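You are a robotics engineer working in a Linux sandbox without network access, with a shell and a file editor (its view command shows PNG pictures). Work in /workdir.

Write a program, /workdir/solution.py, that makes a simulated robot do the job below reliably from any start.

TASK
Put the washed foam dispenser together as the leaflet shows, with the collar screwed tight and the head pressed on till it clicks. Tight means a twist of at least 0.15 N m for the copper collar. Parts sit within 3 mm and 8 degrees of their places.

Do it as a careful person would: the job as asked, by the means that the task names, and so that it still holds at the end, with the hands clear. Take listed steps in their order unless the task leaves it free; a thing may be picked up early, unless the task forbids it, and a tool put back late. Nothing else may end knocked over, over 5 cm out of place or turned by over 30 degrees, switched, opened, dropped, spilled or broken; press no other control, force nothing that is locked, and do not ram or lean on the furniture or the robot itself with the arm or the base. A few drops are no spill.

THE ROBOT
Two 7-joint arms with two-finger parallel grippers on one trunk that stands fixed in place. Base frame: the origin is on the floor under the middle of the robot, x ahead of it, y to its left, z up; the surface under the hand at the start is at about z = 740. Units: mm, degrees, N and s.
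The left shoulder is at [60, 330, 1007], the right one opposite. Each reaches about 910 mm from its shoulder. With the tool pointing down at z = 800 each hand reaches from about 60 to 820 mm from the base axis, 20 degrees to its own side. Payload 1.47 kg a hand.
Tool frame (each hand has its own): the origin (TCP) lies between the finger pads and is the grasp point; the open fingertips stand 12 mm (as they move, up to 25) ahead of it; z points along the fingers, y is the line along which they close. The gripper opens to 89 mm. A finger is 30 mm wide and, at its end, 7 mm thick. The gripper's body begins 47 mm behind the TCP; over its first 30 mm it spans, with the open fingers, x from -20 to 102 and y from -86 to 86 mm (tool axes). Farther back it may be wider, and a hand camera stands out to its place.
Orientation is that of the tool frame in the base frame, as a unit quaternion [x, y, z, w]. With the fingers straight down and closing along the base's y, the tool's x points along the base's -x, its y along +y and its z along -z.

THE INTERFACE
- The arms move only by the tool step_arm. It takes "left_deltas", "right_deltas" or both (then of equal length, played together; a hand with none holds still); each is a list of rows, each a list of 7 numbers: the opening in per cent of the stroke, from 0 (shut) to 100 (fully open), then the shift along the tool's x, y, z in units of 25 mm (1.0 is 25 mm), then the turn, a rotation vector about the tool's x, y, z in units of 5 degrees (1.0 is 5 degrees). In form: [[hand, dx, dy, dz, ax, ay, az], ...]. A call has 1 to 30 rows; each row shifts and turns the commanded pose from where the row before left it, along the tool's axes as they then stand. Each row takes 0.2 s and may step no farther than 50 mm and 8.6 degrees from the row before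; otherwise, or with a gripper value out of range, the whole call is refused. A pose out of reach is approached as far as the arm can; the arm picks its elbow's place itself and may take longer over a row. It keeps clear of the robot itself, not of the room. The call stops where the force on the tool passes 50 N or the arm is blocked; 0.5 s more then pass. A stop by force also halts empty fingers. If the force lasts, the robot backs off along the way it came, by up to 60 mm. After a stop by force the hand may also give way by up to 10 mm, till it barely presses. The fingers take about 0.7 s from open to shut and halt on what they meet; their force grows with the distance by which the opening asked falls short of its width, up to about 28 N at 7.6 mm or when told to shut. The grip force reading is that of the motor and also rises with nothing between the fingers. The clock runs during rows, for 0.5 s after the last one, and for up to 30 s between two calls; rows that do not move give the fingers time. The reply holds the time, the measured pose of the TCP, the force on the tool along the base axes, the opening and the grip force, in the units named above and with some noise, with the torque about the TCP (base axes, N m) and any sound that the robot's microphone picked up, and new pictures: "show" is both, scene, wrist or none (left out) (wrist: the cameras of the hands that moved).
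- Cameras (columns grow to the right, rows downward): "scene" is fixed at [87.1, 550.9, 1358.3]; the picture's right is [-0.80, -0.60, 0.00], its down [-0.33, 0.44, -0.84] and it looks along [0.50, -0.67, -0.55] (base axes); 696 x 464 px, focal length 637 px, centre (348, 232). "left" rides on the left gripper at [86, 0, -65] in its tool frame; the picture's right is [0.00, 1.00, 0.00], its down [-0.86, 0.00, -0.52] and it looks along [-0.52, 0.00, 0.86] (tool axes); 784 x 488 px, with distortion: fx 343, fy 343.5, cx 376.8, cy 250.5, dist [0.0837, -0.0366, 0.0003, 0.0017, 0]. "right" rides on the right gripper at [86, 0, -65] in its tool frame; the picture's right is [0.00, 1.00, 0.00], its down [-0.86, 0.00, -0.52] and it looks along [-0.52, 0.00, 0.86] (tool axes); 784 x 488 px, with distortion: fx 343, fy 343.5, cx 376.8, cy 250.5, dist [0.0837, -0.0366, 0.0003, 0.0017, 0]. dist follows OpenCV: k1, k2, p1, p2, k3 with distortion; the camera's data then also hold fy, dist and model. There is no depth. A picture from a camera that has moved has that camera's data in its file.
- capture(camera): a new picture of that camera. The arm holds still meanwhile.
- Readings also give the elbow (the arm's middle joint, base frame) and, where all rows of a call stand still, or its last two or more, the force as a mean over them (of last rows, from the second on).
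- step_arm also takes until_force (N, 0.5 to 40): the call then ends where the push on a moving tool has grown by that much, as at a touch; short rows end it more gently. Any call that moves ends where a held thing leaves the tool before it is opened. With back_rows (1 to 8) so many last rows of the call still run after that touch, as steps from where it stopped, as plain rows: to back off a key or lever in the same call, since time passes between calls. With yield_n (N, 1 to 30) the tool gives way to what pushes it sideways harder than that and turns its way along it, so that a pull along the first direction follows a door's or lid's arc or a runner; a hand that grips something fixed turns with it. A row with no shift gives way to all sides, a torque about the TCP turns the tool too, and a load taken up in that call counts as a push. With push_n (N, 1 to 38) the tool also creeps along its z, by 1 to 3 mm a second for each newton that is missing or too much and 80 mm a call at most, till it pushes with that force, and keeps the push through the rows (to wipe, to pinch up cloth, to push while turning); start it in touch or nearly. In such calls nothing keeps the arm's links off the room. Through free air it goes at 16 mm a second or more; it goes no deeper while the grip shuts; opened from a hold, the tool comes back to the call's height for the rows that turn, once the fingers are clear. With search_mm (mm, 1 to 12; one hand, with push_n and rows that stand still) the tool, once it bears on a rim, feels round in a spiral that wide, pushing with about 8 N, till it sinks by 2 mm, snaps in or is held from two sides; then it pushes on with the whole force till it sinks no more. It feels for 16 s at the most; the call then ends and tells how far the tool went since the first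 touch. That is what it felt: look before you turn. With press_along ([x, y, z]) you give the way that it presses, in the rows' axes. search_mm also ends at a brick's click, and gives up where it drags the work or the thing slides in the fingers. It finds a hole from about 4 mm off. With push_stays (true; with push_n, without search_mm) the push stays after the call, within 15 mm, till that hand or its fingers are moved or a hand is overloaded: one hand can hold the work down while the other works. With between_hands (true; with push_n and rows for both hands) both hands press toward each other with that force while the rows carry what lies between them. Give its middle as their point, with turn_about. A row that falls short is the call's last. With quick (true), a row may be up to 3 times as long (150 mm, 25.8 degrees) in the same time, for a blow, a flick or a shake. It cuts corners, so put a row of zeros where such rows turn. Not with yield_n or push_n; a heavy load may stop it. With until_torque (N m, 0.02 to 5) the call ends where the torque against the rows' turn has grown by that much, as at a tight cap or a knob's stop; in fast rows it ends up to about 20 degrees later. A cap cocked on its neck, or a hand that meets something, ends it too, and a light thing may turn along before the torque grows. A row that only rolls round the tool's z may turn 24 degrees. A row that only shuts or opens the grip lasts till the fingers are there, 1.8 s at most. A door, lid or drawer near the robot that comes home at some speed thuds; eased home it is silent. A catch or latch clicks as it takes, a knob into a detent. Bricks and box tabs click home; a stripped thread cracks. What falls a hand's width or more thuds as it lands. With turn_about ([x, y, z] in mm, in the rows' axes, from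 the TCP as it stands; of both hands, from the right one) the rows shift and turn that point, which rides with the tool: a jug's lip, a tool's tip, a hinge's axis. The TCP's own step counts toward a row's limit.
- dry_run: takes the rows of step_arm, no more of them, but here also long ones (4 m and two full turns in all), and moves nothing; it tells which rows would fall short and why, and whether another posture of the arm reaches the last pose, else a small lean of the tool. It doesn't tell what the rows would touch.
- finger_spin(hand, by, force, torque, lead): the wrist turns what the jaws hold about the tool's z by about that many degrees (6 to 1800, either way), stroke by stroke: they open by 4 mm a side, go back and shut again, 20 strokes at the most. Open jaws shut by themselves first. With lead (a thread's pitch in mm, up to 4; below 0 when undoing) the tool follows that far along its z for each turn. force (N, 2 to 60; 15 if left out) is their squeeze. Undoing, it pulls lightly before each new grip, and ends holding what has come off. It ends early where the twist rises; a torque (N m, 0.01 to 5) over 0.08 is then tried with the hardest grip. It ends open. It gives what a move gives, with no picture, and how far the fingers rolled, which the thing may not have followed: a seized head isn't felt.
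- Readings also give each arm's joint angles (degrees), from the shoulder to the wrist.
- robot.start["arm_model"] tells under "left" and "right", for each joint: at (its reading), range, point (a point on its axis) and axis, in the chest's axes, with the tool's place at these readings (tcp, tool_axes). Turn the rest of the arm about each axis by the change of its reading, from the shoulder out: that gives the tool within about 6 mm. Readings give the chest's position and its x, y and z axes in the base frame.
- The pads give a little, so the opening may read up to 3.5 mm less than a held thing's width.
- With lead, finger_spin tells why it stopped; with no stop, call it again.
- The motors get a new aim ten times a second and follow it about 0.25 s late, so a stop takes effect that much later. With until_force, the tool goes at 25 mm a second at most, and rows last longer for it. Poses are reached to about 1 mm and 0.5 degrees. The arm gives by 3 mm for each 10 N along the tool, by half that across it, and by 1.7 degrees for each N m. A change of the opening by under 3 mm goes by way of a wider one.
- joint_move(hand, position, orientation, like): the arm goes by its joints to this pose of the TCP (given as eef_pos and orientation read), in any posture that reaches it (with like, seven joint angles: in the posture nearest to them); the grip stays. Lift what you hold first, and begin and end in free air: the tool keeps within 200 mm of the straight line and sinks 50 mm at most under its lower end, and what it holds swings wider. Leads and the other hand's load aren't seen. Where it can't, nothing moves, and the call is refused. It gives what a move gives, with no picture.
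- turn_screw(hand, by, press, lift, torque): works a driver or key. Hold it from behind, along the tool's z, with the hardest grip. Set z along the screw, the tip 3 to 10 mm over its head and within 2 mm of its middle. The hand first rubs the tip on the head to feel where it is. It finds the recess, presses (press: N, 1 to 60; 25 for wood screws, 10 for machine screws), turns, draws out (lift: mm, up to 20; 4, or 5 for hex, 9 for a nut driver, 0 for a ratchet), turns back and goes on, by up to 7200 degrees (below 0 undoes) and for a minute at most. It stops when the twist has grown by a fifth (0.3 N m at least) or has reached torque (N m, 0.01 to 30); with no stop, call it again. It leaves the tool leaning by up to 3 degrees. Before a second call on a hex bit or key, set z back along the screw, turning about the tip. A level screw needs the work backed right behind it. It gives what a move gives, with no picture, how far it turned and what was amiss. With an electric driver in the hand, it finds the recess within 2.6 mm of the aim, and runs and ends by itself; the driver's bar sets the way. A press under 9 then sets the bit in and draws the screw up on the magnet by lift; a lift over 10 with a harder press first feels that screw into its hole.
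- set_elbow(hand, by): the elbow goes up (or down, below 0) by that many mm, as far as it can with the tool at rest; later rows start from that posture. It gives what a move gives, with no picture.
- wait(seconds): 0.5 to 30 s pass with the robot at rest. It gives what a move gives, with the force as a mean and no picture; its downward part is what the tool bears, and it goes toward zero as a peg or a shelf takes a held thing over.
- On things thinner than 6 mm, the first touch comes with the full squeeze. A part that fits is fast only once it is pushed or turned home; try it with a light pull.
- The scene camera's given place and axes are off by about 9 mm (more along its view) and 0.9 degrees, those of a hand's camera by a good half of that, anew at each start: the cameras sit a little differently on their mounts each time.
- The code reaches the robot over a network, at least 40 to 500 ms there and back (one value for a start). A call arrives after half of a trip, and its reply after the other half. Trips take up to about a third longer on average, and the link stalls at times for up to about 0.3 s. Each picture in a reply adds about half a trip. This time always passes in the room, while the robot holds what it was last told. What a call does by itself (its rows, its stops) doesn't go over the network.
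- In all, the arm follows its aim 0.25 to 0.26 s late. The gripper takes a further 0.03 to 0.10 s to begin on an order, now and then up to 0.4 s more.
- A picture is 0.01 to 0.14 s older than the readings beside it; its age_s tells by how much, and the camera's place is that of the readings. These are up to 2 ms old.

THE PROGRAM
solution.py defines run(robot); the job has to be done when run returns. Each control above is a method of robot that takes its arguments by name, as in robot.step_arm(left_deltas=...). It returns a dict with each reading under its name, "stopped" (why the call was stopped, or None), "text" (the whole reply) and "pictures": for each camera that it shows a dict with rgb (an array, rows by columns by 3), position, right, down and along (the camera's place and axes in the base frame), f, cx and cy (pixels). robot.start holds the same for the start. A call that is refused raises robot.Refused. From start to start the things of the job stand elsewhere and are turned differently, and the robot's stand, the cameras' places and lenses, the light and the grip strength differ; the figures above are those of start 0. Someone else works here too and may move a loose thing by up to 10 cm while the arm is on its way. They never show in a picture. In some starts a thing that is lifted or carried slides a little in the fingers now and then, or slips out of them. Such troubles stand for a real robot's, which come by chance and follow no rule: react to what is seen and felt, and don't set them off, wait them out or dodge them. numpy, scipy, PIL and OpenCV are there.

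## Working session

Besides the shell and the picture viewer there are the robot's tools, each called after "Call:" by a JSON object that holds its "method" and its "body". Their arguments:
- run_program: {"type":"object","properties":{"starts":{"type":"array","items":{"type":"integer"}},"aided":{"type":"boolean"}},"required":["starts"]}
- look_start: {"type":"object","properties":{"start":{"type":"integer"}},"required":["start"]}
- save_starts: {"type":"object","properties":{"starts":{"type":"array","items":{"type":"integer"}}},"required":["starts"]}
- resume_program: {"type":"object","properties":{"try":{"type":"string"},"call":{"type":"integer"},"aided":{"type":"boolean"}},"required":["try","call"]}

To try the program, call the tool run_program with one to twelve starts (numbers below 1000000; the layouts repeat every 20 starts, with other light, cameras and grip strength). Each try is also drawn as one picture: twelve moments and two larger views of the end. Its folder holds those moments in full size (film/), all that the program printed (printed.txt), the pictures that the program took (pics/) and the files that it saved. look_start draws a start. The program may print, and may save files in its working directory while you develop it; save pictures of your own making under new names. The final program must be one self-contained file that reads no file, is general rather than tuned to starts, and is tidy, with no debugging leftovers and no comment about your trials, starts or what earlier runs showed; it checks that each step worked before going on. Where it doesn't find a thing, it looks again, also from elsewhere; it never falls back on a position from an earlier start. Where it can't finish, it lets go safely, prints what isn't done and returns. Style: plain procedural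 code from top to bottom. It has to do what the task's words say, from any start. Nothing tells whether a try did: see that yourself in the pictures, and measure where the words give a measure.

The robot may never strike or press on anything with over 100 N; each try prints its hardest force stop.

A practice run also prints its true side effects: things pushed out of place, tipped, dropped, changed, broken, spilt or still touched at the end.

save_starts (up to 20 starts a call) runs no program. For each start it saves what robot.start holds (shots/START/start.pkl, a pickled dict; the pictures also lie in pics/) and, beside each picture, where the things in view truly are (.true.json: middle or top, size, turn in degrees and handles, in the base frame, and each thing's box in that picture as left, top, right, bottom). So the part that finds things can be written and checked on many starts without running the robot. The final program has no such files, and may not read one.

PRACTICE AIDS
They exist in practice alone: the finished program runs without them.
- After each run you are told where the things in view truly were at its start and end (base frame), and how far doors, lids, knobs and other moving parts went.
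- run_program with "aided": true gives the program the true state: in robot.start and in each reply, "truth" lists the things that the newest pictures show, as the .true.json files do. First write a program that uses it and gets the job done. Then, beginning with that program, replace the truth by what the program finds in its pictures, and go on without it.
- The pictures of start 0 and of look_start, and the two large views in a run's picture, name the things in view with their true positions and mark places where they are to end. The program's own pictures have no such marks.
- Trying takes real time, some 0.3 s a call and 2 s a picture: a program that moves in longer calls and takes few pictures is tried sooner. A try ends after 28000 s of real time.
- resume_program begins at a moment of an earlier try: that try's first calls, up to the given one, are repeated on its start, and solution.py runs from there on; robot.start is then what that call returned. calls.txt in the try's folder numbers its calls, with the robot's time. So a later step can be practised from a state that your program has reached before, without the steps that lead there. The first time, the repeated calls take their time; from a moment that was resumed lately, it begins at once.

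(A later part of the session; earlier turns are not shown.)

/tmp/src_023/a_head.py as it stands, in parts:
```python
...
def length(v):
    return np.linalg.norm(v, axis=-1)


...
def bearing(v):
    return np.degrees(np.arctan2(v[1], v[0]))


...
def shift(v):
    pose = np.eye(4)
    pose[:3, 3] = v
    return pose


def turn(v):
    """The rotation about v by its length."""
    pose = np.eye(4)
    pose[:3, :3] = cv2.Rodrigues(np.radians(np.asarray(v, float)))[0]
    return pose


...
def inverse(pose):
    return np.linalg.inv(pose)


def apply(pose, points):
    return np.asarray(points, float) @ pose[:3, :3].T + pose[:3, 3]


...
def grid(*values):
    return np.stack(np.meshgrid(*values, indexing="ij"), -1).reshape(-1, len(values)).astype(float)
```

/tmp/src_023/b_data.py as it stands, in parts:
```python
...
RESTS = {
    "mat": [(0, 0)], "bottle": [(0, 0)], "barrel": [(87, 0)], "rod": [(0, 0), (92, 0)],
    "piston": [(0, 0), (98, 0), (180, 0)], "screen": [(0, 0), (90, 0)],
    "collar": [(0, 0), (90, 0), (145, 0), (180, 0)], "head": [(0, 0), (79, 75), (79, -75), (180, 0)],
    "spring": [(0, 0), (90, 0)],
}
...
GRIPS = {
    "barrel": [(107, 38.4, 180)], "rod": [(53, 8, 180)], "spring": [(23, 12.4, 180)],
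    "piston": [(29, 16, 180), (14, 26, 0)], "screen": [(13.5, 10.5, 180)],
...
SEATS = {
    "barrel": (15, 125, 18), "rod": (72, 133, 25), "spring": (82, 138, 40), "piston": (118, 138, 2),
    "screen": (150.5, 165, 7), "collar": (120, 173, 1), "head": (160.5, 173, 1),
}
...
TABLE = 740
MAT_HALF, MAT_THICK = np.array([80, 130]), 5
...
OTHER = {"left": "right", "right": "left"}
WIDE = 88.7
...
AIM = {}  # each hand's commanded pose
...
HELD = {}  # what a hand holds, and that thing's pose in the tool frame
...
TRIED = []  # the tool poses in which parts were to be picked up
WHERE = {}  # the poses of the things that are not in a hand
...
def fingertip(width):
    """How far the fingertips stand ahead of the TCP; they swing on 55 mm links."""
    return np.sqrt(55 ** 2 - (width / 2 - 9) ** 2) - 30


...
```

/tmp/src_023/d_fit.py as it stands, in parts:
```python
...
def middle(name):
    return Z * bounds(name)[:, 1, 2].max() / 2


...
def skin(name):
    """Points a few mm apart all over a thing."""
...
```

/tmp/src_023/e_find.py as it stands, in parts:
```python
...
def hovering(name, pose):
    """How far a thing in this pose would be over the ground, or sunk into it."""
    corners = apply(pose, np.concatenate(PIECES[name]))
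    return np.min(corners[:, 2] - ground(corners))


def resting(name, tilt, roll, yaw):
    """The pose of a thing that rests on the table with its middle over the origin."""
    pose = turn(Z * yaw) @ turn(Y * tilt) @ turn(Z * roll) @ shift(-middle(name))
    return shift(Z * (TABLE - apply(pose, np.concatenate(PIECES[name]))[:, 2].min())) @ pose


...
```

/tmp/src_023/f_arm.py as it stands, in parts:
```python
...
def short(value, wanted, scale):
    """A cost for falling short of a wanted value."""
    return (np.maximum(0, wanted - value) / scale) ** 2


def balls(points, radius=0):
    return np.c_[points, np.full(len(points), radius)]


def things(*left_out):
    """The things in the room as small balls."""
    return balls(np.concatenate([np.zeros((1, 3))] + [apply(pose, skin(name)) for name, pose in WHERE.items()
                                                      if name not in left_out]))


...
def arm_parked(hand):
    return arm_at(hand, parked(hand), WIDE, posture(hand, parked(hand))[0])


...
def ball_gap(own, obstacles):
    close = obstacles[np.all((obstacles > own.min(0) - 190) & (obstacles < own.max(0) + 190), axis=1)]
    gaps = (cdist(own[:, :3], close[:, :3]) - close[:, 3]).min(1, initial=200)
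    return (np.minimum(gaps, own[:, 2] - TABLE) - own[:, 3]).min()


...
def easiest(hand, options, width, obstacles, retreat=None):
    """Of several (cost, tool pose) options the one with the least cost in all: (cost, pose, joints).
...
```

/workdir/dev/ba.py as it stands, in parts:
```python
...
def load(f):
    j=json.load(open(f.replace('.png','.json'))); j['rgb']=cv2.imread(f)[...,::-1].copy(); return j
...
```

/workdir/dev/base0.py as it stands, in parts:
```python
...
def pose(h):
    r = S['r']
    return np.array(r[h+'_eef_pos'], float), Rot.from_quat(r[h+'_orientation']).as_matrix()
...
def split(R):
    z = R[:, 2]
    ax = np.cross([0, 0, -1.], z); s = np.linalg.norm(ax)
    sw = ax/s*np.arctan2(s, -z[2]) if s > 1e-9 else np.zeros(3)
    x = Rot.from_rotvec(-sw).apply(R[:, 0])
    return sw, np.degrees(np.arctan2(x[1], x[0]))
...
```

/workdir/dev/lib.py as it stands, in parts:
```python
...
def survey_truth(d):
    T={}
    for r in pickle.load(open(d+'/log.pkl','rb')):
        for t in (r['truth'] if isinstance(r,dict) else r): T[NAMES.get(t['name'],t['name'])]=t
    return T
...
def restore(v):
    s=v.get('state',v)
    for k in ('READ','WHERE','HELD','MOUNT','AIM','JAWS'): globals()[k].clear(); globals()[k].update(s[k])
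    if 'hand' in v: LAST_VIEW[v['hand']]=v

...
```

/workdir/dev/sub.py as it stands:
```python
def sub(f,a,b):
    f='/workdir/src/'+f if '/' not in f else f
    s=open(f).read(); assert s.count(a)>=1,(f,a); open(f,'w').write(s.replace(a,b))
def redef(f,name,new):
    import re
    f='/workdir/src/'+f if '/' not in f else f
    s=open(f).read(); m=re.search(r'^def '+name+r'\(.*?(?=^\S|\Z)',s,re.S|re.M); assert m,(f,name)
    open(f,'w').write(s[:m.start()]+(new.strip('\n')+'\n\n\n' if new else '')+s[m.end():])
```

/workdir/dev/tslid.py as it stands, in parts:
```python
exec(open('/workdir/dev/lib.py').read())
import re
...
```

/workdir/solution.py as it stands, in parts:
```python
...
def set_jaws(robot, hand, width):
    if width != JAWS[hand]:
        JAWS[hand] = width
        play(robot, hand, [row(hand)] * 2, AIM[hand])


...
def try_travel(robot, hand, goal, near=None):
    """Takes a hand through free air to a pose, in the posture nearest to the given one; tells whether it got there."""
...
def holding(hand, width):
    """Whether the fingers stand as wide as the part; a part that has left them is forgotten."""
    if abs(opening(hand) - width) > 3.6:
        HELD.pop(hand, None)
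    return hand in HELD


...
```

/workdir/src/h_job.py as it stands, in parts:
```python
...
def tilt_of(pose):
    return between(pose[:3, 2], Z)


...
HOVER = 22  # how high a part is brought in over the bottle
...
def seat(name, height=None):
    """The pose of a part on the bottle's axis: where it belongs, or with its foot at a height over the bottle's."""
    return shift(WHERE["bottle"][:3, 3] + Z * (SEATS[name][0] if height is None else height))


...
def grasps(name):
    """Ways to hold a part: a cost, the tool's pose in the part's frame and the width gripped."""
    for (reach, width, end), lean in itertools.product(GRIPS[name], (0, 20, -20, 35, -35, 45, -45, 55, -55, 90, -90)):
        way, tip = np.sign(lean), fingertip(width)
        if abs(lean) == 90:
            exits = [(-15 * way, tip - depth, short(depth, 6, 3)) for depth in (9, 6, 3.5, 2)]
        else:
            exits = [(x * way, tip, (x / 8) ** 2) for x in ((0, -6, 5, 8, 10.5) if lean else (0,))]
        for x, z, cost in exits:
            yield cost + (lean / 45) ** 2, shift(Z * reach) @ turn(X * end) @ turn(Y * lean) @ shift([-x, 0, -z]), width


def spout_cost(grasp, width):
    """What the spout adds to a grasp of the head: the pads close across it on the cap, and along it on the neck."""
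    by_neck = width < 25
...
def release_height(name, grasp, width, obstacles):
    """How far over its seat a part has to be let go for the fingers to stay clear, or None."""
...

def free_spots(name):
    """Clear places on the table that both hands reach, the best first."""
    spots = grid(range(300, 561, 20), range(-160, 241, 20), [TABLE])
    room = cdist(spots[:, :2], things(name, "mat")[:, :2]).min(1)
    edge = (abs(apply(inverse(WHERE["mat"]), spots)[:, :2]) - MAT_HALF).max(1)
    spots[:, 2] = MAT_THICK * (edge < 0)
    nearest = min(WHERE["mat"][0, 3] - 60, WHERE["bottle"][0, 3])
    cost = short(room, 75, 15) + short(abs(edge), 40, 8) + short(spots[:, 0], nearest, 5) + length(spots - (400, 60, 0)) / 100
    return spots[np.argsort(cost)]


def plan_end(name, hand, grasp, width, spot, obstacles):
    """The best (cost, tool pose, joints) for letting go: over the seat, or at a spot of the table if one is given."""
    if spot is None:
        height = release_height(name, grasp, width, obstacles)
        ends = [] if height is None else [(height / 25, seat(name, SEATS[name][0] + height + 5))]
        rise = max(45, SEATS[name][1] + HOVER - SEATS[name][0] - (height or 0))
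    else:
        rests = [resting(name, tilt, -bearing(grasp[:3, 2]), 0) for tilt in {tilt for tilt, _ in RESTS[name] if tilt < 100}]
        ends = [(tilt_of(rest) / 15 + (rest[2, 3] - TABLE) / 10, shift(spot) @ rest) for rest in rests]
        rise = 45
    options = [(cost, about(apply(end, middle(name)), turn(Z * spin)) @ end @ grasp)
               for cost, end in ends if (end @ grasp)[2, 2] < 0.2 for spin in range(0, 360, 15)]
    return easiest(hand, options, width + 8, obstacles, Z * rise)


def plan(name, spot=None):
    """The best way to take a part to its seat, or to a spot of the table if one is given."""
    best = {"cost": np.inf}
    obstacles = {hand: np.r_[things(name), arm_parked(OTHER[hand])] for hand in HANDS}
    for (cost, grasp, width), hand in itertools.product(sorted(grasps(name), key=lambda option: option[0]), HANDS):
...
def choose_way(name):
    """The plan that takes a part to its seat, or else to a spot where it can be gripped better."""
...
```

```bash
cd /workdir; grep -n "def resting" -A12 src/e_find.py; grep -n "def ground" -A8 src/*.py;  grep -n "def hovering" -A8 src/*.py; cat src/i_run.py
```

```text
24:def resting(name, tilt, roll, yaw):
25-    """The pose of a thing that rests on the table with its middle over the origin."""
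26-    pose = turn(Z * yaw) @ turn(Y * tilt) @ turn(Z * roll) @ shift(-middle(name))
27-    return shift(Z * (TABLE - apply(pose, np.concatenate(PIECES[name]))[:, 2].min())) @ pose
28-
29-
30-def open_table(view):
31-    """Per pixel: whether it shows the table's level, with neither a hand nor the leaflet in the way."""
32-    if "open" not in view["maps"]:
33-        rows, columns = view["rgb"].shape[:2]
34-        pixels = grid(np.arange(4, rows, 8), np.arange(4, columns, 8))[:, None, ::-1].copy()
35-        flat = cv2.undistortPoints(pixels, view["lens"], view["dist"])[:, 0]
36-        eye, rays = camera(view)[:3, 3], np.c_[flat, np.ones(len(flat))] @ camera(view)[:3, :3].T
src/e_find.py:11:def ground(places):
src/e_find.py-12-    """The height of the table or the mat under places."""
src/e_find.py-13-    if "mat" not in WHERE:
src/e_find.py-14-        return TABLE
src/e_find.py-15-    return TABLE + MAT_THICK * np.all(abs(apply(inverse(WHERE["mat"]), places)[..., :2]) < MAT_HALF, axis=-1)
src/e_find.py-16-
src/e_find.py-17-
src/e_find.py-18-def hovering(name, pose):
src/e_find.py-19-    """How far a thing in this pose would be over the ground, or sunk into it."""
src/e_find.py:18:def hovering(name, pose):
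src/e_find.py-19-    """How far a thing in this pose would be over the ground, or sunk into it."""
src/e_find.py-20-    corners = apply(pose, np.concatenate(PIECES[name]))
src/e_find.py-21-    return np.min(corners[:, 2] - ground(corners))
src/e_find.py-22-
src/e_find.py-23-
src/e_find.py-24-def resting(name, tilt, roll, yaw):
src/e_find.py-25-    """The pose of a thing that rests on the table with its middle over the origin."""
src/e_find.py-26-    pose = turn(Z * yaw) @ turn(Y * tilt) @ turn(Z * roll) @ shift(-middle(name))
# ------------------------------------------------------------------ screwing and pressing

PITCH = 3
COLLAR_HOME = 111  # the height of the collar's foot over the bottle's, screwed down
HEAD_HOME = 155  # the same for the head, clicked on
COLLAR_GAPE = 56
PRESS_GAPE = 12
STROKE = 96  # the turn that keeps the fingers well clear of the hand that holds the bottle


def collar_grip(yaw, height=0):
    reach, width, _ = GRIPS["collar"][0]
    return pointing(seat("collar", COLLAR_HOME + reach + fingertip(width) + height)[:3, 3], yaw)


def hold_approach(side):
    """From where, against its place on the bottle, the holding hand comes in."""
    return apply(turn(Z * side), [50, 0, 25])


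def plan_screwing(sides):
    """Which hand turns the collar, and from which of these sides the other one holds the bottle."""
    best, centre = {"cost": np.inf}, WHERE["bottle"][:3, 3]
    room, around = things(), things("bottle", *list(SEATS)[:-1])
    for hand, side in itertools.product(HANDS, sides):
        grips = [collar_grip(side + 180 + part * STROKE) for part in (0, 0.5, -0.5)]
        joints, cost = posture(hand, grips[0])
        cost += short(-abs(joints[6]) - STROKE / 2, -150, 4) + posture(hand, shift(Z * 75) @ grips[0], joints)[1] / 3
        cost += cost < best["cost"] and max(crowding(hand, grip, COLLAR_GAPE, joints, around) for grip in grips)
        if cost < best["cost"]:
            holds = [(66 - pitch, pointing(seat("collar", height)[:3, 3], side, -pitch) @ shift(-Z * 13))
                     for pitch, height in ((63, 80), (66, 86))]
            swept = [arm_at(hand, grip, COLLAR_GAPE, joints) for grip in grips]
            effort, hold, hold_joints = easiest(OTHER[hand], holds, WIDE, np.vstack([room, *swept]), hold_approach(side))
            if cost + effort < best["cost"]:
                best = {"cost": cost + effort, "hand": hand, "side": side, "joints": joints, "hold": hold, "hold_joints": hold_joints}
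    if best["cost"] == np.inf:
        raise RuntimeError("there is no room to hold the bottle and turn the collar")
    return best


def twist(robot, hand, angle, stride, torque):
    """Turns the tool clockwise along the thread; tells whether the twist rose by that torque on the way."""
    count = int(np.ceil(abs(angle) / stride))
    step = shift(Z * PITCH * angle / count / 360) @ turn(Z * angle / count)
    play(robot, hand, [row(hand, step)] * count, AIM[hand] @ np.linalg.matrix_power(step, count), until_torque=torque)
    return "torque" in (READ["stopped"] or "")


def release_bottle(robot, way):
    holder = OTHER[way["hand"]]
    set_jaws(robot, holder, WIDE)
    park(robot, way["hand"])
    glide(robot, holder, shift(hold_approach(way["side"])) @ way["hold"], stride=12)
    park(robot, holder)


def hold_bottle(robot, done):
    """Grips the bottle from the side so that it can't turn along; returns the plan for both hands."""
    sides = range(0, 360, 12)
    for _ in range(6):
        way = plan_screwing(sides)
        sides = [side for side in sides if side != way["side"]]
        holder = OTHER[way["hand"]]
        park(robot, way["hand"])
        if not try_travel(robot, holder, shift(hold_approach(way["side"])) @ way["hold"], way["hold_joints"]):
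            continue
        set_jaws(robot, holder, WIDE)
        if still_there("bottle", [look(robot, holder)]) is not None and glide(robot, holder, way["hold"], until_force=4):
            set_jaws(robot, holder, 66)
            set_jaws(robot, holder, 0)
            set_jaws(robot, way["hand"], COLLAR_GAPE)
            if abs(opening(holder) - 59) < 3.5 and try_travel(robot, way["hand"], collar_grip(way["side"] + 180, 75), way["joints"]):
                return way
        release_bottle(robot, way)
        find_bottle(robot, done, survey(robot))
    raise RuntimeError("can't get hold of the bottle")


def stroke(robot, way, angle):
    """Turns the collar once, with a light grip; tells whether it met resistance."""
    hand = way["hand"]
    glide(robot, hand, collar_grip(way["side"] + 180 + angle / 2), until_force=6)
    set_jaws(robot, hand, GRIPS["collar"][0][1] - 2.5)
    resisted = twist(robot, hand, angle, 8, 0.1)
    set_jaws(robot, hand, COLLAR_GAPE)
    return resisted


def tighten(robot, way):
    """Turns the collar slowly with a firm grip; tells whether it twice stood a twist well over 0.15 N m."""
    hand = way["hand"]
    for torque in (0.24, 0.19):
        glide(robot, hand, collar_grip(way["side"] + 180 + STROKE / 4), until_force=6)
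        set_jaws(robot, hand, 0)
        tight = all(twist(robot, hand, 24, 0.8, torque) for _ in range(2))
        set_jaws(robot, hand, COLLAR_GAPE)
        if tight:
            return True
    return False


def screw_collar(robot, done):
    """Screws the collar down tight. One that jams on the way is undone and run on anew."""
    jammed = False
    for _ in range(3):
        way = hold_bottle(robot, done + ["collar"])
        hand, tight = way["hand"], False
        if lift(robot, hand, -75, until_force=4):
            for _ in range(6 * jammed):
                stroke(robot, way, -STROKE)
            tight = any(stroke(robot, way, STROKE) and tighten(robot, way) for _ in range(18))
        glide(robot, hand, collar_grip(way["side"] + 180, 75), stride=12)
        release_bottle(robot, way)
        height = inspect(robot, "collar", done, side_views(robot, "collar"))
        if height is None:
            bring(robot, "collar", done)
        elif tight and level(WHERE["collar"]) < COLLAR_HOME + 3:
            WHERE["collar"] = seat("collar", COLLAR_HOME)
            return
        jammed = tight and height is not None
    raise RuntimeError("the collar won't screw down tight")


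def press_head(robot, confirmed):
    """Presses on the head, harder each time, with fingertips parted to keep it level; tells whether it is home."""
    home, ways = seat("head", HEAD_HOME + fingertip(PRESS_GAPE))[:3, 3] + 2 * middle("head"), []
    for hand in HANDS:
        options = [(0, pointing(home + Z * 13, yaw)) for yaw in range(0, 360, 15)]
        ways.append((*easiest(hand, options, PRESS_GAPE, things(), Z * 50), hand))
    _, pose, joints, hand = min(ways, key=lambda way: way[0])
    if pose is None:
        raise RuntimeError("there is no room to press the head")
    park(robot, OTHER[hand])
    travel(robot, hand, shift(Z * 40) @ pose, joints)
    if not confirmed and still_there("head", [look(robot, hand)]) is None:
        return False
    set_jaws(robot, hand, PRESS_GAPE)
    for force in (12, 18, 26):
        glide(robot, hand, pose, stride=8)
        glide(robot, hand, shift(-Z * 25) @ pose, stride=1.5, until_force=force)
        down, clicked = abs(tool(hand)[2, 3] - home[2]) < 2.5, any("snap" in sound for sound in HEARD)
        if down and clicked or not READ["stopped"]:
            break
    glide(robot, hand, shift(Z * 40) @ pose, stride=5)
    return down or clicked


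def click_head(robot, done):
    """Presses the head home. One that doesn't click is looked for and, after a second try, set on anew."""
    for attempt in range(6):
        if press_head(robot, attempt > 0):
            return
        views = side_views(robot, "head")
        height = inspect(robot, "head", done, views)
        if height is not None:
            WHERE["head"] = refine("head", WHERE["head"], views)[0]
        if height is None or height > SEATED or attempt % 2:
            bring(robot, "head", done)
    raise RuntimeError("the head won't click on")


def stand_clear(robot):
    """Puts down what is still held, opens the hands and takes them away."""
    for hand in list(HELD):
        with contextlib.suppress(RuntimeError, robot.Refused):
            put_down(robot, hand, opening(hand))
    for hand in sorted(HANDS, key=lambda side: -tool(side)[2, 3]):
        with contextlib.suppress(RuntimeError, robot.Refused):
            if hand not in HELD:
                set_jaws(robot, hand, WIDE)
                park(robot, hand)


def run(robot):
    for memory in (READ, HEARD, HELD, TRIED, WHERE):
        memory.clear()
    READ.update(robot.start)
    for hand in HANDS:
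        AIM[hand], JAWS[hand], MOUNT[hand] = tool(hand), WIDE, np.eye(4)
        LAST_VIEW[hand] = make_view(hand, robot.start["pictures"][hand])
    done = []
    try:
        first_look(robot)
        for name in SEATS:
            bring(robot, name, done)
            if name == "collar":
                screw_collar(robot, done)
            if name == "head":
                click_head(robot, done)
            done.append(name)
        print("Done: all parts are in, the collar is tight and the head has clicked.")
    except (RuntimeError, robot.Refused) as trouble:
        print(f"Not done: {', '.join(name for name in SEATS if name not in done)} ({trouble}).")
    stand_clear(robot)
```

```bash
cd /workdir; cat > dev/trec.py <<'E'
exec(open('/workdir/dev/lib.py').read())
# offline: can a dropped part be planned home?  usage: trec.py seed count [names]
rng=np.random.default_rng(int(sys.argv[1])); names=sys.argv[3].split(',') if len(sys.argv)>3 else list(SEATS)
runs=sorted(glob.glob('/workdir/runs/02[23]_*'))
for i in range(int(sys.argv[2])):
    d=runs[rng.integers(len(runs))]; L=pickle.load(open(d+'/log.pkl','rb'))
    restore(next(s for c,h,s in L if 'stands' in s['WHERE'])); HELD.clear(); TRIED.clear()
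    name=names[i%len(names)]
    for n in list(SEATS)[:list(SEATS).index(name)]: WHERE[n]=seat(n)
    old=WHERE.pop(name)
    while 1:
        tilt,roll=RESTS[name][rng.integers(len(RESTS[name]))]
        if tilt==0 and rng.random()<.8: continue
        u=rng.random(); c=(old[:3,3]*(1-u)+u*WHERE['bottle'][:3,3]+rng.normal(size=3)*55)*(1,1,0)
        P=shift(c)@resting(name,tilt,roll,rng.uniform(0,360)); P=shift(-Z*hovering(name,P))@P
        lf=apply(inverse(WHERE['leaflet']),np.array([c,WHERE['bottle'][:3,3]]))[:,0]
        if c[0]>250 and lf[0]*lf[1]>0 and cdist(apply(P,skin(name)),things('mat')[:,:3]).min()>3: break
    WHERE[name]=P; s='%s %-6s t%3d (%3d,%4d) dB %3d dL %3d:'%(d[-3:],name,tilt,c[0],c[1],length((c-WHERE['bottle'][:3,3])[:2]),abs(lf[0])); t=time.time(); ok=False
    pickle.dump((name,dict(WHERE)),open('/tmp/rec_%s_%d.pkl'%(sys.argv[1],i),'wb'))
    for step in range(5):
        way=choose_way(name)
        if way is None: s+=' NONE'; break
        s+=' %s%.0f'%(way['hand'][0],way['cost'])
        if way['direct']: ok=True; break
        hand=way['hand']; TRIED.append(WHERE[name]@way['grasp']); del WHERE[name]
        for spot in free_spots(name)[:40]:
            _,goal,j=plan_end(name,hand,way['grasp'],way['width'],spot,np.r_[things(),arm_parked(OTHER[hand])])
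            if goal is not None: break
        else: s+=' NOSPOT'; break
        WHERE[name]=goal@inverse(way['grasp']); s+='>(%d,%d,t%d)'%(spot[0],spot[1],tilt_of(WHERE[name]))
    print(i,s,'ok' if ok else 'FAIL','%.0fs'%(time.time()-t),flush=True)
E
export OMP_NUM_THREADS=1 OPENBLAS_NUM_THREADS=1; (timeout 500 python3 dev/trec.py 1 70 > /tmp/r1.txt &  timeout 500 python3 dev/trec.py 2 70 > /tmp/r2.txt; wait); wc -l /tmp/r[12].txt; grep -c '>' /tmp/r[12].txt; grep -h FAIL /tmp/r[12].txt | cut -c1-150
```

```text
0 /tmp/r1.txt
0 /tmp/r2.txt
0 total
/tmp/r1.txt:0
/tmp/r2.txt:0
```

```bash
cd /workdir; export OMP_NUM_THREADS=1 OPENBLAS_NUM_THREADS=1; timeout -s INT 20 python3 dev/trec.py 1 70 2>&1 | tail -20
```

```text
Traceback (most recent call last):
  File "/workdir/dev/trec.py", line 16, in <module>
    lf=apply(inverse(WHERE['leaflet']),np.array([c,WHERE['bottle'][:3,3]]))[:,0]
             ~~~~~~~^^^^^^^^^^^^^^^^^^
  File "/workdir/src/a_head.py", line 70, in inverse
    return np.linalg.inv(pose)
           ~~~~~~~~~~~~~^^^^^^
KeyboardInterrupt
```

```bash
cd /workdir; sed -i 's/np.array(\[c,WHERE/np.array([c+Z*740,WHERE/' dev/trec.py; export OMP_NUM_THREADS=1 OPENBLAS_NUM_THREADS=1; (timeout 400 python3 dev/trec.py 1 70 > /tmp/r1.txt &  timeout 400 python3 dev/trec.py 2 70 > /tmp/r2.txt; wait); wc -l /tmp/r[12].txt; grep -c '>' /tmp/r[12].txt; grep -h FAIL /tmp/r[12].txt | cut -c1-150
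```

```text
  22 /tmp/r1.txt
  20 /tmp/r2.txt
  42 total
/tmp/r1.txt:9
/tmp/r2.txt:6
6 103 head   t180 (421,  26) dB  97 dL 122: r12>(400,60,t79) r11>(400,60,t79) r11>(400,60,t79) r13>(400,60,t79) r13>(400,60,t79) FAIL 64s
13 t95 head   t180 (457, 186) dB 136 dL 160: l11>(460,-60,t79) r9>(460,-60,t79) l9>(460,-60,t79) r11>(460,-60,t78) l11>(460,-60,t79) FAIL 106s
15 t96 rod    t 92 (381,  78) dB  60 dL 246: NONE FAIL 2s
20 100 head   t 79 (627, -66) dB 149 dL  32: NONE FAIL 3s
1 t92 rod    t 92 (360, 194) dB  81 dL 166: NONE FAIL 2s
3 t97 piston t180 (432, 250) dB 131 dL  92: r10>(400,160,t98) l10>(400,160,t98) r10>(400,160,t98) r10>(400,160,t98) l10>(400,160,t98) FAIL 64s
6 101 head   t 79 (504, 167) dB  73 dL  65: l14>(560,0,t79) r10>(560,0,t79) l9>(560,0,t79) l9>(560,0,t79) l11>(560,0,t79) FAIL 66s
13 t88 head   t 79 (399, 193) dB 109 dL 232: r11>(440,80,t79) r9>(440,80,t79) l9>(440,80,t79) l9>(440,80,t79) r9>(440,80,t79) FAIL 76s
```

```bash
cd /workdir; cat /tmp/r[12].txt | grep -v FAIL | sort -k3,3 | cut -c1-130
```

```text
0 106 barrel t 87 (443, -73) dB 243 dL 126: l5 ok 1s
0 t96 barrel t 87 (462, 133) dB  53 dL 175: l8 ok 2s
14 101 barrel t 87 (538,  66) dB 169 dL  18: r5 ok 2s
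14 106 barrel t 87 (342, 176) dB  73 dL 260: l3 ok 0s
21 106 barrel t 87 (436, 118) dB  53 dL 169: l4 ok 1s
7 t88 barrel t 87 (481,  92) dB 105 dL 156: l6 ok 1s
7 t92 barrel t 87 (397, 333) dB  62 dL 128: l8 ok 1s
12 100 collar t145 (456,  52) dB 109 dL 180: r9 ok 4s
12 t95 collar t  0 (402, 236) dB  66 dL 206: l0 ok 2s
19 t86 collar t145 (438, -50) dB 219 dL 133: l9>(500,100,t90) l6 ok 22s
19 t87 collar t180 (401, -25) dB 246 dL 230: r10>(460,-100,t90) r2 ok 40s
5 102 collar t 90 (460,  17) dB 115 dL  78: l2 ok 1s
5 105 collar t180 (462,-112) dB 372 dL  90: l10>(500,20,t90) l4 ok 34s
10 t91 piston t180 (478,-190) dB 361 dL 142: r10>(440,120,t98) r5 ok 28s
10 t96 piston t180 (439,  67) dB  72 dL 196: l10>(520,100,t98) l4 ok 37s
17 101 piston t180 (447, 149) dB  57 dL 110: r10>(560,0,t97) r8 ok 42s
17 t96 piston t180 (333,  65) dB 100 dL 288: l10>(520,100,t98) l4 ok 31s
3 t95 piston t180 (529, 222) dB 168 dL  97: r9>(460,-60,t98) r5 ok 28s
1 100 rod    t  0 (455,  53) dB 109 dL 180: l0 ok 1s
15 102 rod    t 92 (458,  53) dB  79 dL  87: l9 ok 2s
8 104 rod    t 92 (515, -30) dB 193 dL 122: l9 ok 2s
8 105 rod    t  0 (268, -31) dB 363 dL 259: l1 ok 3s
11 t93 screen t 90 (472,   6) dB 169 dL  76: l9 ok 2s
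11 t94 screen t 90 (569,  13) dB 255 dL 150: l6 ok 2s
18 100 screen t 90 (393,  47) dB 171 dL 234: r7 ok 1s
18 t95 screen t 90 (464, 276) dB  87 dL 152: l10 ok 1s
4 t88 screen t 90 (605, 143) dB 108 dL  51: l10 ok 1s
4 t96 screen t 90 (485, 133) dB  76 dL 155: l6 ok 1s
16 t94 spring t 90 (423, 223) dB  53 dL 214: r8>(540,120,t0) l1 ok 9s
16 t94 spring t 90 (529, 153) dB 113 dL 146: l8 ok 2s
2 103 spring t 90 (409, 160) dB 108 dL 138: r8 ok 4s
2 t96 spring t 90 (501,  20) dB 145 dL 144: l8 ok 3s
9 101 spring t 90 (366, 156) dB  90 dL 180: r10>(520,160,t0) r2 ok 19s
9 t95 spring t 90 (431, 259) dB  64 dL 181: l13 ok 3s
```

```bash
cd /workdir; cat > /tmp/th.py <<'E'
exec(open('/workdir/dev/lib.py').read())
name,W=pickle.load(open(sys.argv[1],'rb')); WHERE.update(W)
print({k:np.round(v[:3,3]) for k,v in WHERE.items() if k in('bottle','leaflet',name)}, np.round(WHERE[name][:3,2],2))
for roll in (75,-75):
  for yaw in range(0,360,45):
    WHERE[name]=shift([420,-20,5])@resting(name,79,roll,yaw); t=time.time(); w=plan(name)
    print(roll,yaw,'%.1f'%w['cost'],w.get('hand'),w.get('width'),np.round(w['grasp'][:3,3],1) if 'grasp' in w else '',np.round(w['grasp'][:3,2],2) if 'grasp' in w else '','%.0fs'%(time.time()-t))
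E
export OMP_NUM_THREADS=1 OPENBLAS_NUM_THREADS=1; python3 /tmp/th.py /tmp/rec_2_13.pkl
```

```text
{'leaflet': array([662.,  23., 743.]), 'bottle': array([509., 195., 740.]), 'head': array([383., 196., 751.])} [ 0.97 -0.14  0.19]
75 0 inf None None   3s
75 45 inf None None   3s
75 90 inf None None   3s
75 135 inf None None   2s
75 180 inf None None   2s
75 225 inf None None   2s
75 270 inf None None   3s
75 315 inf None None   2s
-75 0 inf None None   3s
-75 45 inf None None   2s
-75 90 inf None None   3s
-75 135 inf None None   2s
-75 180 inf None None   2s
-75 225 inf None None   2s
-75 270 inf None None   3s
-75 315 inf None None   3s
```

```bash
cd /workdir; sed -i "s/WHERE\[n\]=seat(n)$/WHERE[n]=seat(n,COLLAR_HOME if n=='collar' else None)/" dev/trec.py; sed -i "s/WHERE.update(W)/WHERE.update(W); WHERE['collar']=seat('collar',COLLAR_HOME)/" /tmp/th.py
export OMP_NUM_THREADS=1 OPENBLAS_NUM_THREADS=1; python3 /tmp/th.py /tmp/rec_2_13.pkl
```

```text
{'leaflet': array([662.,  23., 743.]), 'bottle': array([509., 195., 740.]), 'head': array([383., 196., 751.])} [ 0.97 -0.14  0.19]
75 0 2.2 left 21.8 [-5.3 19.8  4.3] [ 0.21 -0.79 -0.57] 1s
75 45 2.3 left 21.8 [-5.3 19.8  4.3] [ 0.21 -0.79 -0.57] 1s
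75 90 2.6 right 21.8 [-5.5 20.5  4.1] [ 0.18 -0.68 -0.71] 1s
75 135 inf None None   2s
75 180 3.6 left 21.8 [-4.8 17.8  7.6] [ 0.15 -0.55 -0.82] 1s
75 225 inf None None   3s
75 270 2.6 left 21.8 [-5.5 20.5  4.1] [ 0.18 -0.68 -0.71] 2s
75 315 2.2 left 21.8 [-5.3 19.8  4.3] [ 0.21 -0.79 -0.57] 1s
-75 0 2.2 left 21.8 [ -5.3 -19.8   4.3] [ 0.21  0.79 -0.57] 1s
-75 45 2.3 left 21.8 [ -5.3 -19.8   4.3] [ 0.21  0.79 -0.57] 2s
-75 90 2.6 right 21.8 [ -5.5 -20.5   4.1] [ 0.18  0.68 -0.71] 2s
-75 135 inf None None   2s
-75 180 3.6 left 21.8 [ -4.8 -17.8   7.6] [ 0.15  0.55 -0.82] 1s
-75 225 inf None None   3s
-75 270 2.6 left 21.8 [ -5.5 -20.5   4.1] [ 0.18  0.68 -0.71] 2s
-75 315 2.2 left 21.8 [ -5.3 -19.8   4.3] [ 0.21  0.79 -0.57] 1s
```

```bash
cd /workdir; cat > /tmp/ed.py <<'E'
exec(open('/workdir/dev/sub.py').read())
f='/workdir/src/h_job.py'
sub(f,'''@ turn(Y * lean) @ shift([-x, 0, -z]), width
''','''@ turn(Y * lean) @ shift([-x, 0, -z]), width
    end_to_end = 2 * middle(name)[2]
    for x, depth in itertools.product((0, 10, -10), (6, 2.5)) if end_to_end < WIDE - 18 else ():
        yield 8 - depth / 3, shift(middle(name)) @ turn(X * 90) @ shift([x, 0, depth - fingertip(end_to_end)]), end_to_end
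''')
redef(f,'free_spots','''def free_spots(name):
    """Clear places on the table that both hands reach, the best first; tall things are given a wider berth."""
    spots, points = grid(range(300, 561, 20), range(-160, 241, 20), [TABLE]), things(name, "mat")
    room = (cdist(spots[:, :2], points[:, :2]) - np.clip(points[:, 2] - TABLE, 0, 100) / 2).min(1)
    edge = (abs(apply(inverse(WHERE["mat"]), spots)[:, :2]) - MAT_HALF).max(1)
    spots[:, 2] = MAT_THICK * (edge < 0)
    nearest = min(WHERE["mat"][0, 3] - 60, WHERE["bottle"][0, 3])
    cost = short(room, 70, 15) + short(abs(edge), 40, 8) + short(spots[:, 0], nearest, 5) + length(spots - (400, 60, 0)) / 100
    return spots[np.argsort(cost + sum(length((spots - pose[:3, 3])[:, :2]) < 50 for pose in TRIED[-3:]))]
''')
redef(f,'plan_end','''def plan_end(name, hand, grasp, width, spot, obstacles):
    """The best (cost, tool pose, joints) for letting go: over the seat, or at a spot of the table if one is given.

    On the table the part is turned so that a hand has room to come at its top.
    """
    spins = [turn(Z * spin) for spin in range(0, 360, 15)]
    if spot is None:
        height = release_height(name, grasp, width, obstacles)
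        ends = [(height / 25, seat(name, SEATS[name][0] + height + 5) @ spin) for spin in spins if height is not None]
        rise = max(45, SEATS[name][1] + HOVER - SEATS[name][0] - (height or 0))
    else:
        ends, rise = [], 45
        for tilt, spin in itertools.product({tilt for tilt, _ in RESTS[name] if tilt < 100}, spins):
            rest = shift(spot) @ spin @ resting(name, tilt, -bearing(grasp[:3, 2]), 0)
            room = ball_gap(balls(apply(rest, [Z * 60, Z * 150]) + Z * 120), obstacles)
            ends.append((tilt / 15 + (rest[2, 3] - TABLE) / 10 + short(room, 120, 20), rest))
    options = [(cost, end @ grasp) for cost, end in ends if (end @ grasp)[2, 2] < 0.2]
    return easiest(hand, options, width + 8, obstacles, Z * rise)
''')
E
python3 /tmp/ed.py; grep -n "def middle" -A4 src/*.py
python3 - <<'E'
f='/workdir/dev/trec.py'; s=open(f).read()
s=s.replace("; s+='>(%d","""
        if name=='head' and tilt_of(WHERE[name])>45: P=shift(spot)@resting(name,79,75*rng.choice([-1,1]),bearing(WHERE[name][:3,2])+rng.normal()*20); WHERE[name]=P
        s+='>(%d""")
open(f,'w').write(s)
E
export OMP_NUM_THREADS=1 OPENBLAS_NUM_THREADS=1; (timeout 560 python3 dev/trec.py 1 70 > /tmp/r1.txt &  timeout 560 python3 dev/trec.py 2 70 > /tmp/r2.txt; wait); wc -l /tmp/r[12].txt; grep -h -E 'FAIL|>' /tmp/r[12].txt | cut -c1-150
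```

```text
src/d_fit.py:12:def middle(name):
src/d_fit.py-13-    return Z * bounds(name)[:, 1, 2].max() / 2
src/d_fit.py-14-
src/d_fit.py-15-
src/d_fit.py-16-@functools.cache
  68 /tmp/r1.txt
  66 /tmp/r2.txt
 134 total
3 t95 piston t180 (529, 222) dB 168 dL  97: r10>(460,-60,t98) r4 ok 30s
5 105 collar t180 (462,-112) dB 372 dL  90: r12>(500,80,t90) l3 ok 35s
6 103 head   t180 (421,  26) dB  97 dL 122: l13>(340,80,t79) r2 ok 27s
8 t97 rod    t 92 (345, 134) dB 114 dL 191: r14>(460,160,t92) l10 ok 9s
10 t94 piston t180 (484, 190) dB  60 dL 173: l11>(540,120,t98) l5 ok 29s
11 t94 screen t 90 (478,  75) dB 173 dL 209: NONE FAIL 10s
14 t93 barrel t 87 (506, 107) dB  65 dL  46: NONE FAIL 2s
16 t88 spring t 90 (521,  27) dB 167 dL 120: r15>(420,60,t90) r8 ok 15s
22 t88 rod    t 92 (509, 111) dB  82 dL 133: l19>(420,60,t92) l9 ok 9s
26 102 collar t145 (350,  80) dB 126 dL 184: r11>(340,200,t90) l3 ok 18s
29 t87 rod    t 92 (517, 138) dB  53 dL 122: l18>(460,-80,t92) l7 ok 10s
30 104 spring t  0 (632, 135) dB  59 dL  20: NONE FAIL 30s
31 t99 piston t 98 (621, 103) dB  79 dL  53: l17>(480,240,t98) l4 ok 7s
33 t86 collar t145 (440, -11) dB 181 dL 139: l10>(540,100,t90) l2 ok 19s
39 t99 screen t 90 (659, 195) dB  57 dL  43: NONE FAIL 6s
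40 t92 collar t180 (339, 159) dB 121 dL 186: l13>(480,160,t90) l3 ok 37s
41 t90 head   t180 (557, 398) dB  84 dL  54: l12>(460,-60,t79) l2 ok 18s
46 t87 screen t 90 (449, 150) dB  79 dL 181: r12>(460,-80,t90) l6 ok 15s
47 t98 collar t180 (579, -13) dB 230 dL 112: l10>(480,180,t90) l2 ok 43s
61 105 collar t145 (376,-224) dB 496 dL 163: l12>(500,80,t90) l2 ok 18s
65 t90 spring t 90 (605, 330) dB  53 dL  18: NONE FAIL 5s
66 t99 piston t180 (527, 124) dB  94 dL 135: l10>(480,240,t98) l4 ok 31s
1 t92 rod    t 92 (360, 194) dB  81 dL 166: l18>(360,-100,t92) l9 ok 9s
3 t97 piston t180 (432, 250) dB 131 dL  92: l10>(440,160,t98) l4 ok 27s
10 t91 piston t180 (478,-190) dB 361 dL 142: r10>(440,120,t98) r5 ok 31s
17 t96 piston t180 (333,  65) dB 100 dL 288: l11>(560,100,t98) l4 ok 29s
19 t86 collar t145 (438, -50) dB 219 dL 133: l9>(540,100,t90) l2 ok 19s
20 t94 head   t180 (360, 227) dB 111 dL 265: r13>(540,120,t79) l2 ok 19s
23 t94 spring t 90 (553, 262) dB  84 dL  97: l5>(540,120,t0) l1 ok 12s
24 t90 piston t 98 (619,   0) dB 319 dL  35: r10>(440,-140,t98) r5 ok 10s
28 105 barrel t 87 (428, 172) dB 103 dL 123: NONE FAIL 1s
31 100 piston t180 (477,-158) dB 243 dL 164: r10>(420,20,t98) r8>(460,180,t0) r0 ok 42s
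33 t93 collar t145 (435, 242) dB  97 dL 109: r10>(360,120,t90) r2 ok 12s
36 t92 rod    t 92 (326, 187) dB 102 dL 196: r17>(360,-100,t92) l9 ok 12s
41 t97 head   t 79 (331,  96) dB 146 dL 211: r10>(440,160,t79) l3 ok 14s
42 102 barrel t 87 (432,  61) dB  78 dL 111: NONE FAIL 2s
43 102 rod    t 92 (357,   8) dB 165 dL 163: l19>(360,-140,t92) l8 ok 12s
45 t90 piston t180 (583, -91) dB 406 dL  74: l10>(440,-140,t98) l5 ok 25s
50 t93 rod    t 92 (417, 100) dB 113 dL 124: r20>(360,120,t92) r9 ok 10s
51 t99 spring t 90 (670, 210) dB  72 dL  38: l10>(480,240,t0) l2 ok 13s
55 105 head   t180 (516, 179) dB  85 dL  47: l17>(500,80,t79) l2 ok 27s
59 105 piston t180 (479, -50) dB 309 dL  75: r13>(500,80,t98) r10>(500,20,t98) r9>(560,-60,t0) l0 ok 72s
62 t93 head   t180 (500, -87) dB 260 dL  51: l16>(360,120,t79) l3 ok 24s
63 102 barrel t 87 (488,  91) dB  46 dL  70: NONE FAIL 3s
64 100 rod    t 92 (488,  63) dB  75 dL 151: NONE FAIL 4s
```

```bash
cd /workdir; python3 - <<'E'
exec(open('/workdir/dev/sub.py').read())
sub('/workdir/src/b_data.py','''"barrel": [(107, 38.4, 180)], "rod": [(53, 8, 180)], "spring"''','''"barrel": [(107, 38.4, 180), (80, 18, 0)], "rod": [(53, 8, 180), (20, 11.6, 0)], "spring"''')
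E
cat > /tmp/tn.py <<'E'
exec(open('/workdir/dev/lib.py').read())
for k in sys.argv[1:]:
    name,W=pickle.load(open('/tmp/rec_%s.pkl'%k,'rb')); WHERE.clear(); WHERE.update(W)
    P=apply(WHERE[name],skin(name))
    near={n:round(cdist(P,apply(p,skin(n))).min()) for n,p in WHERE.items() if n!=name}
    w=choose_way(name)
    print(k,name,{a:b for a,b in near.items() if b<60},w and (round(w['cost']),w['width'],w['direct']))
E
export OMP_NUM_THREADS=1 OPENBLAS_NUM_THREADS=1; python3 /tmp/tn.py 1_11 1_14 2_28 2_42 2_63 2_64 1_8 2_43 2_50 1_16
```

```text
1_11 screen {'mat': 4, 'head': 14, 'stands': 24} None
1_14 barrel {'leaflet': 10, 'mat': 43, 'bottle': 4, 'collar': 27} None
2_28 barrel {'mat': 8, 'bottle': 36, 'screen': 5, 'head': 28, 'spring': 39} (10, 18, False)
2_42 barrel {'mat': 4, 'bottle': 20, 'rod': 53, 'collar': 58, 'spring': 50, 'stands': 25} (14, 18, False)
2_63 barrel {'leaflet': 30, 'mat': 7, 'bottle': 4} None
2_64 rod {'bottle': 20, 'barrel': 48, 'spring': 38} (13, 11.6, False)
1_8 rod {'mat': 0, 'stands': 13} (12, 11.6, False)
2_43 rod {'mat': 0, 'head': 41, 'spring': 11, 'stands': 11} (14, 11.6, False)
2_50 rod {'mat': 16, 'bottle': 51, 'collar': 22, 'stands': 43} (12, 11.6, False)
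1_16 spring {'mat': 6, 'piston': 5, 'stands': 59} (15, 12.4, False)
```

```bash
cd /workdir; sed -i 's/(80, 18, 0)/(70, 18, 0)/; s/(20, 11.6, 0)/(14, 11.6, 0)/' src/b_data.py; cat dev/build.sh; cat > dev/stress.py <<'E'

# ---- dev stress test: lets parts fall to practise the recovery
_pick_up, _DROPPED, _R = pick_up, set(), []
def pick_up(robot, name, way, confirmed):
    ok = _pick_up(robot, name, way, confirmed)
    if not _R: _R.append(np.random.default_rng(int(abs(robot.start['left_eef_pos'][0] * 10 + robot.start['pictures']['left']['rgb'].sum()))))
    r, hand = _R[0], way['hand']
    if ok and name not in _DROPPED:
        _DROPPED.add(name)
        if r.random() < 0.5:
            for _ in range(30):
                to = (WHERE['bottle'] - AIM[hand])[:3, 3] * (1, 1, 0)
                goal = shift(to * r.uniform(0.2, 0.9) + Z * r.uniform(0, 70)) @ AIM[hand] @ turn(r.normal(size=3) * 8)
                if easiest(hand, [(0, goal)], 70, things() + (0, 0, 0, 8))[0] < 20 and ball_gap(balls(apply(goal @ HELD[hand][1], skin(name))), things()) > 20 and try_travel(robot, hand, goal, way['joints']):
                    print('STRESS drop', name)
                    set_jaws(robot, hand, way['width'] + 12)
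                    set_jaws(robot, hand, 0)
                    return holding(hand, way['width'])
    return ok
E
dev/build.sh; cat dev/stress.py >> solution.py; python3 -c "import ast;ast.parse(open('/workdir/solution.py').read())"
```

```text
#!/bin/sh
# build.sh [final]
cd /workdir; cat src/*.py > solution.py; [ "$1" = final ] || cat dev/debug.py >> solution.py
python3 -c "exec(open('/workdir/solution.py').read())" && wc -l solution.py
1734 solution.py
```

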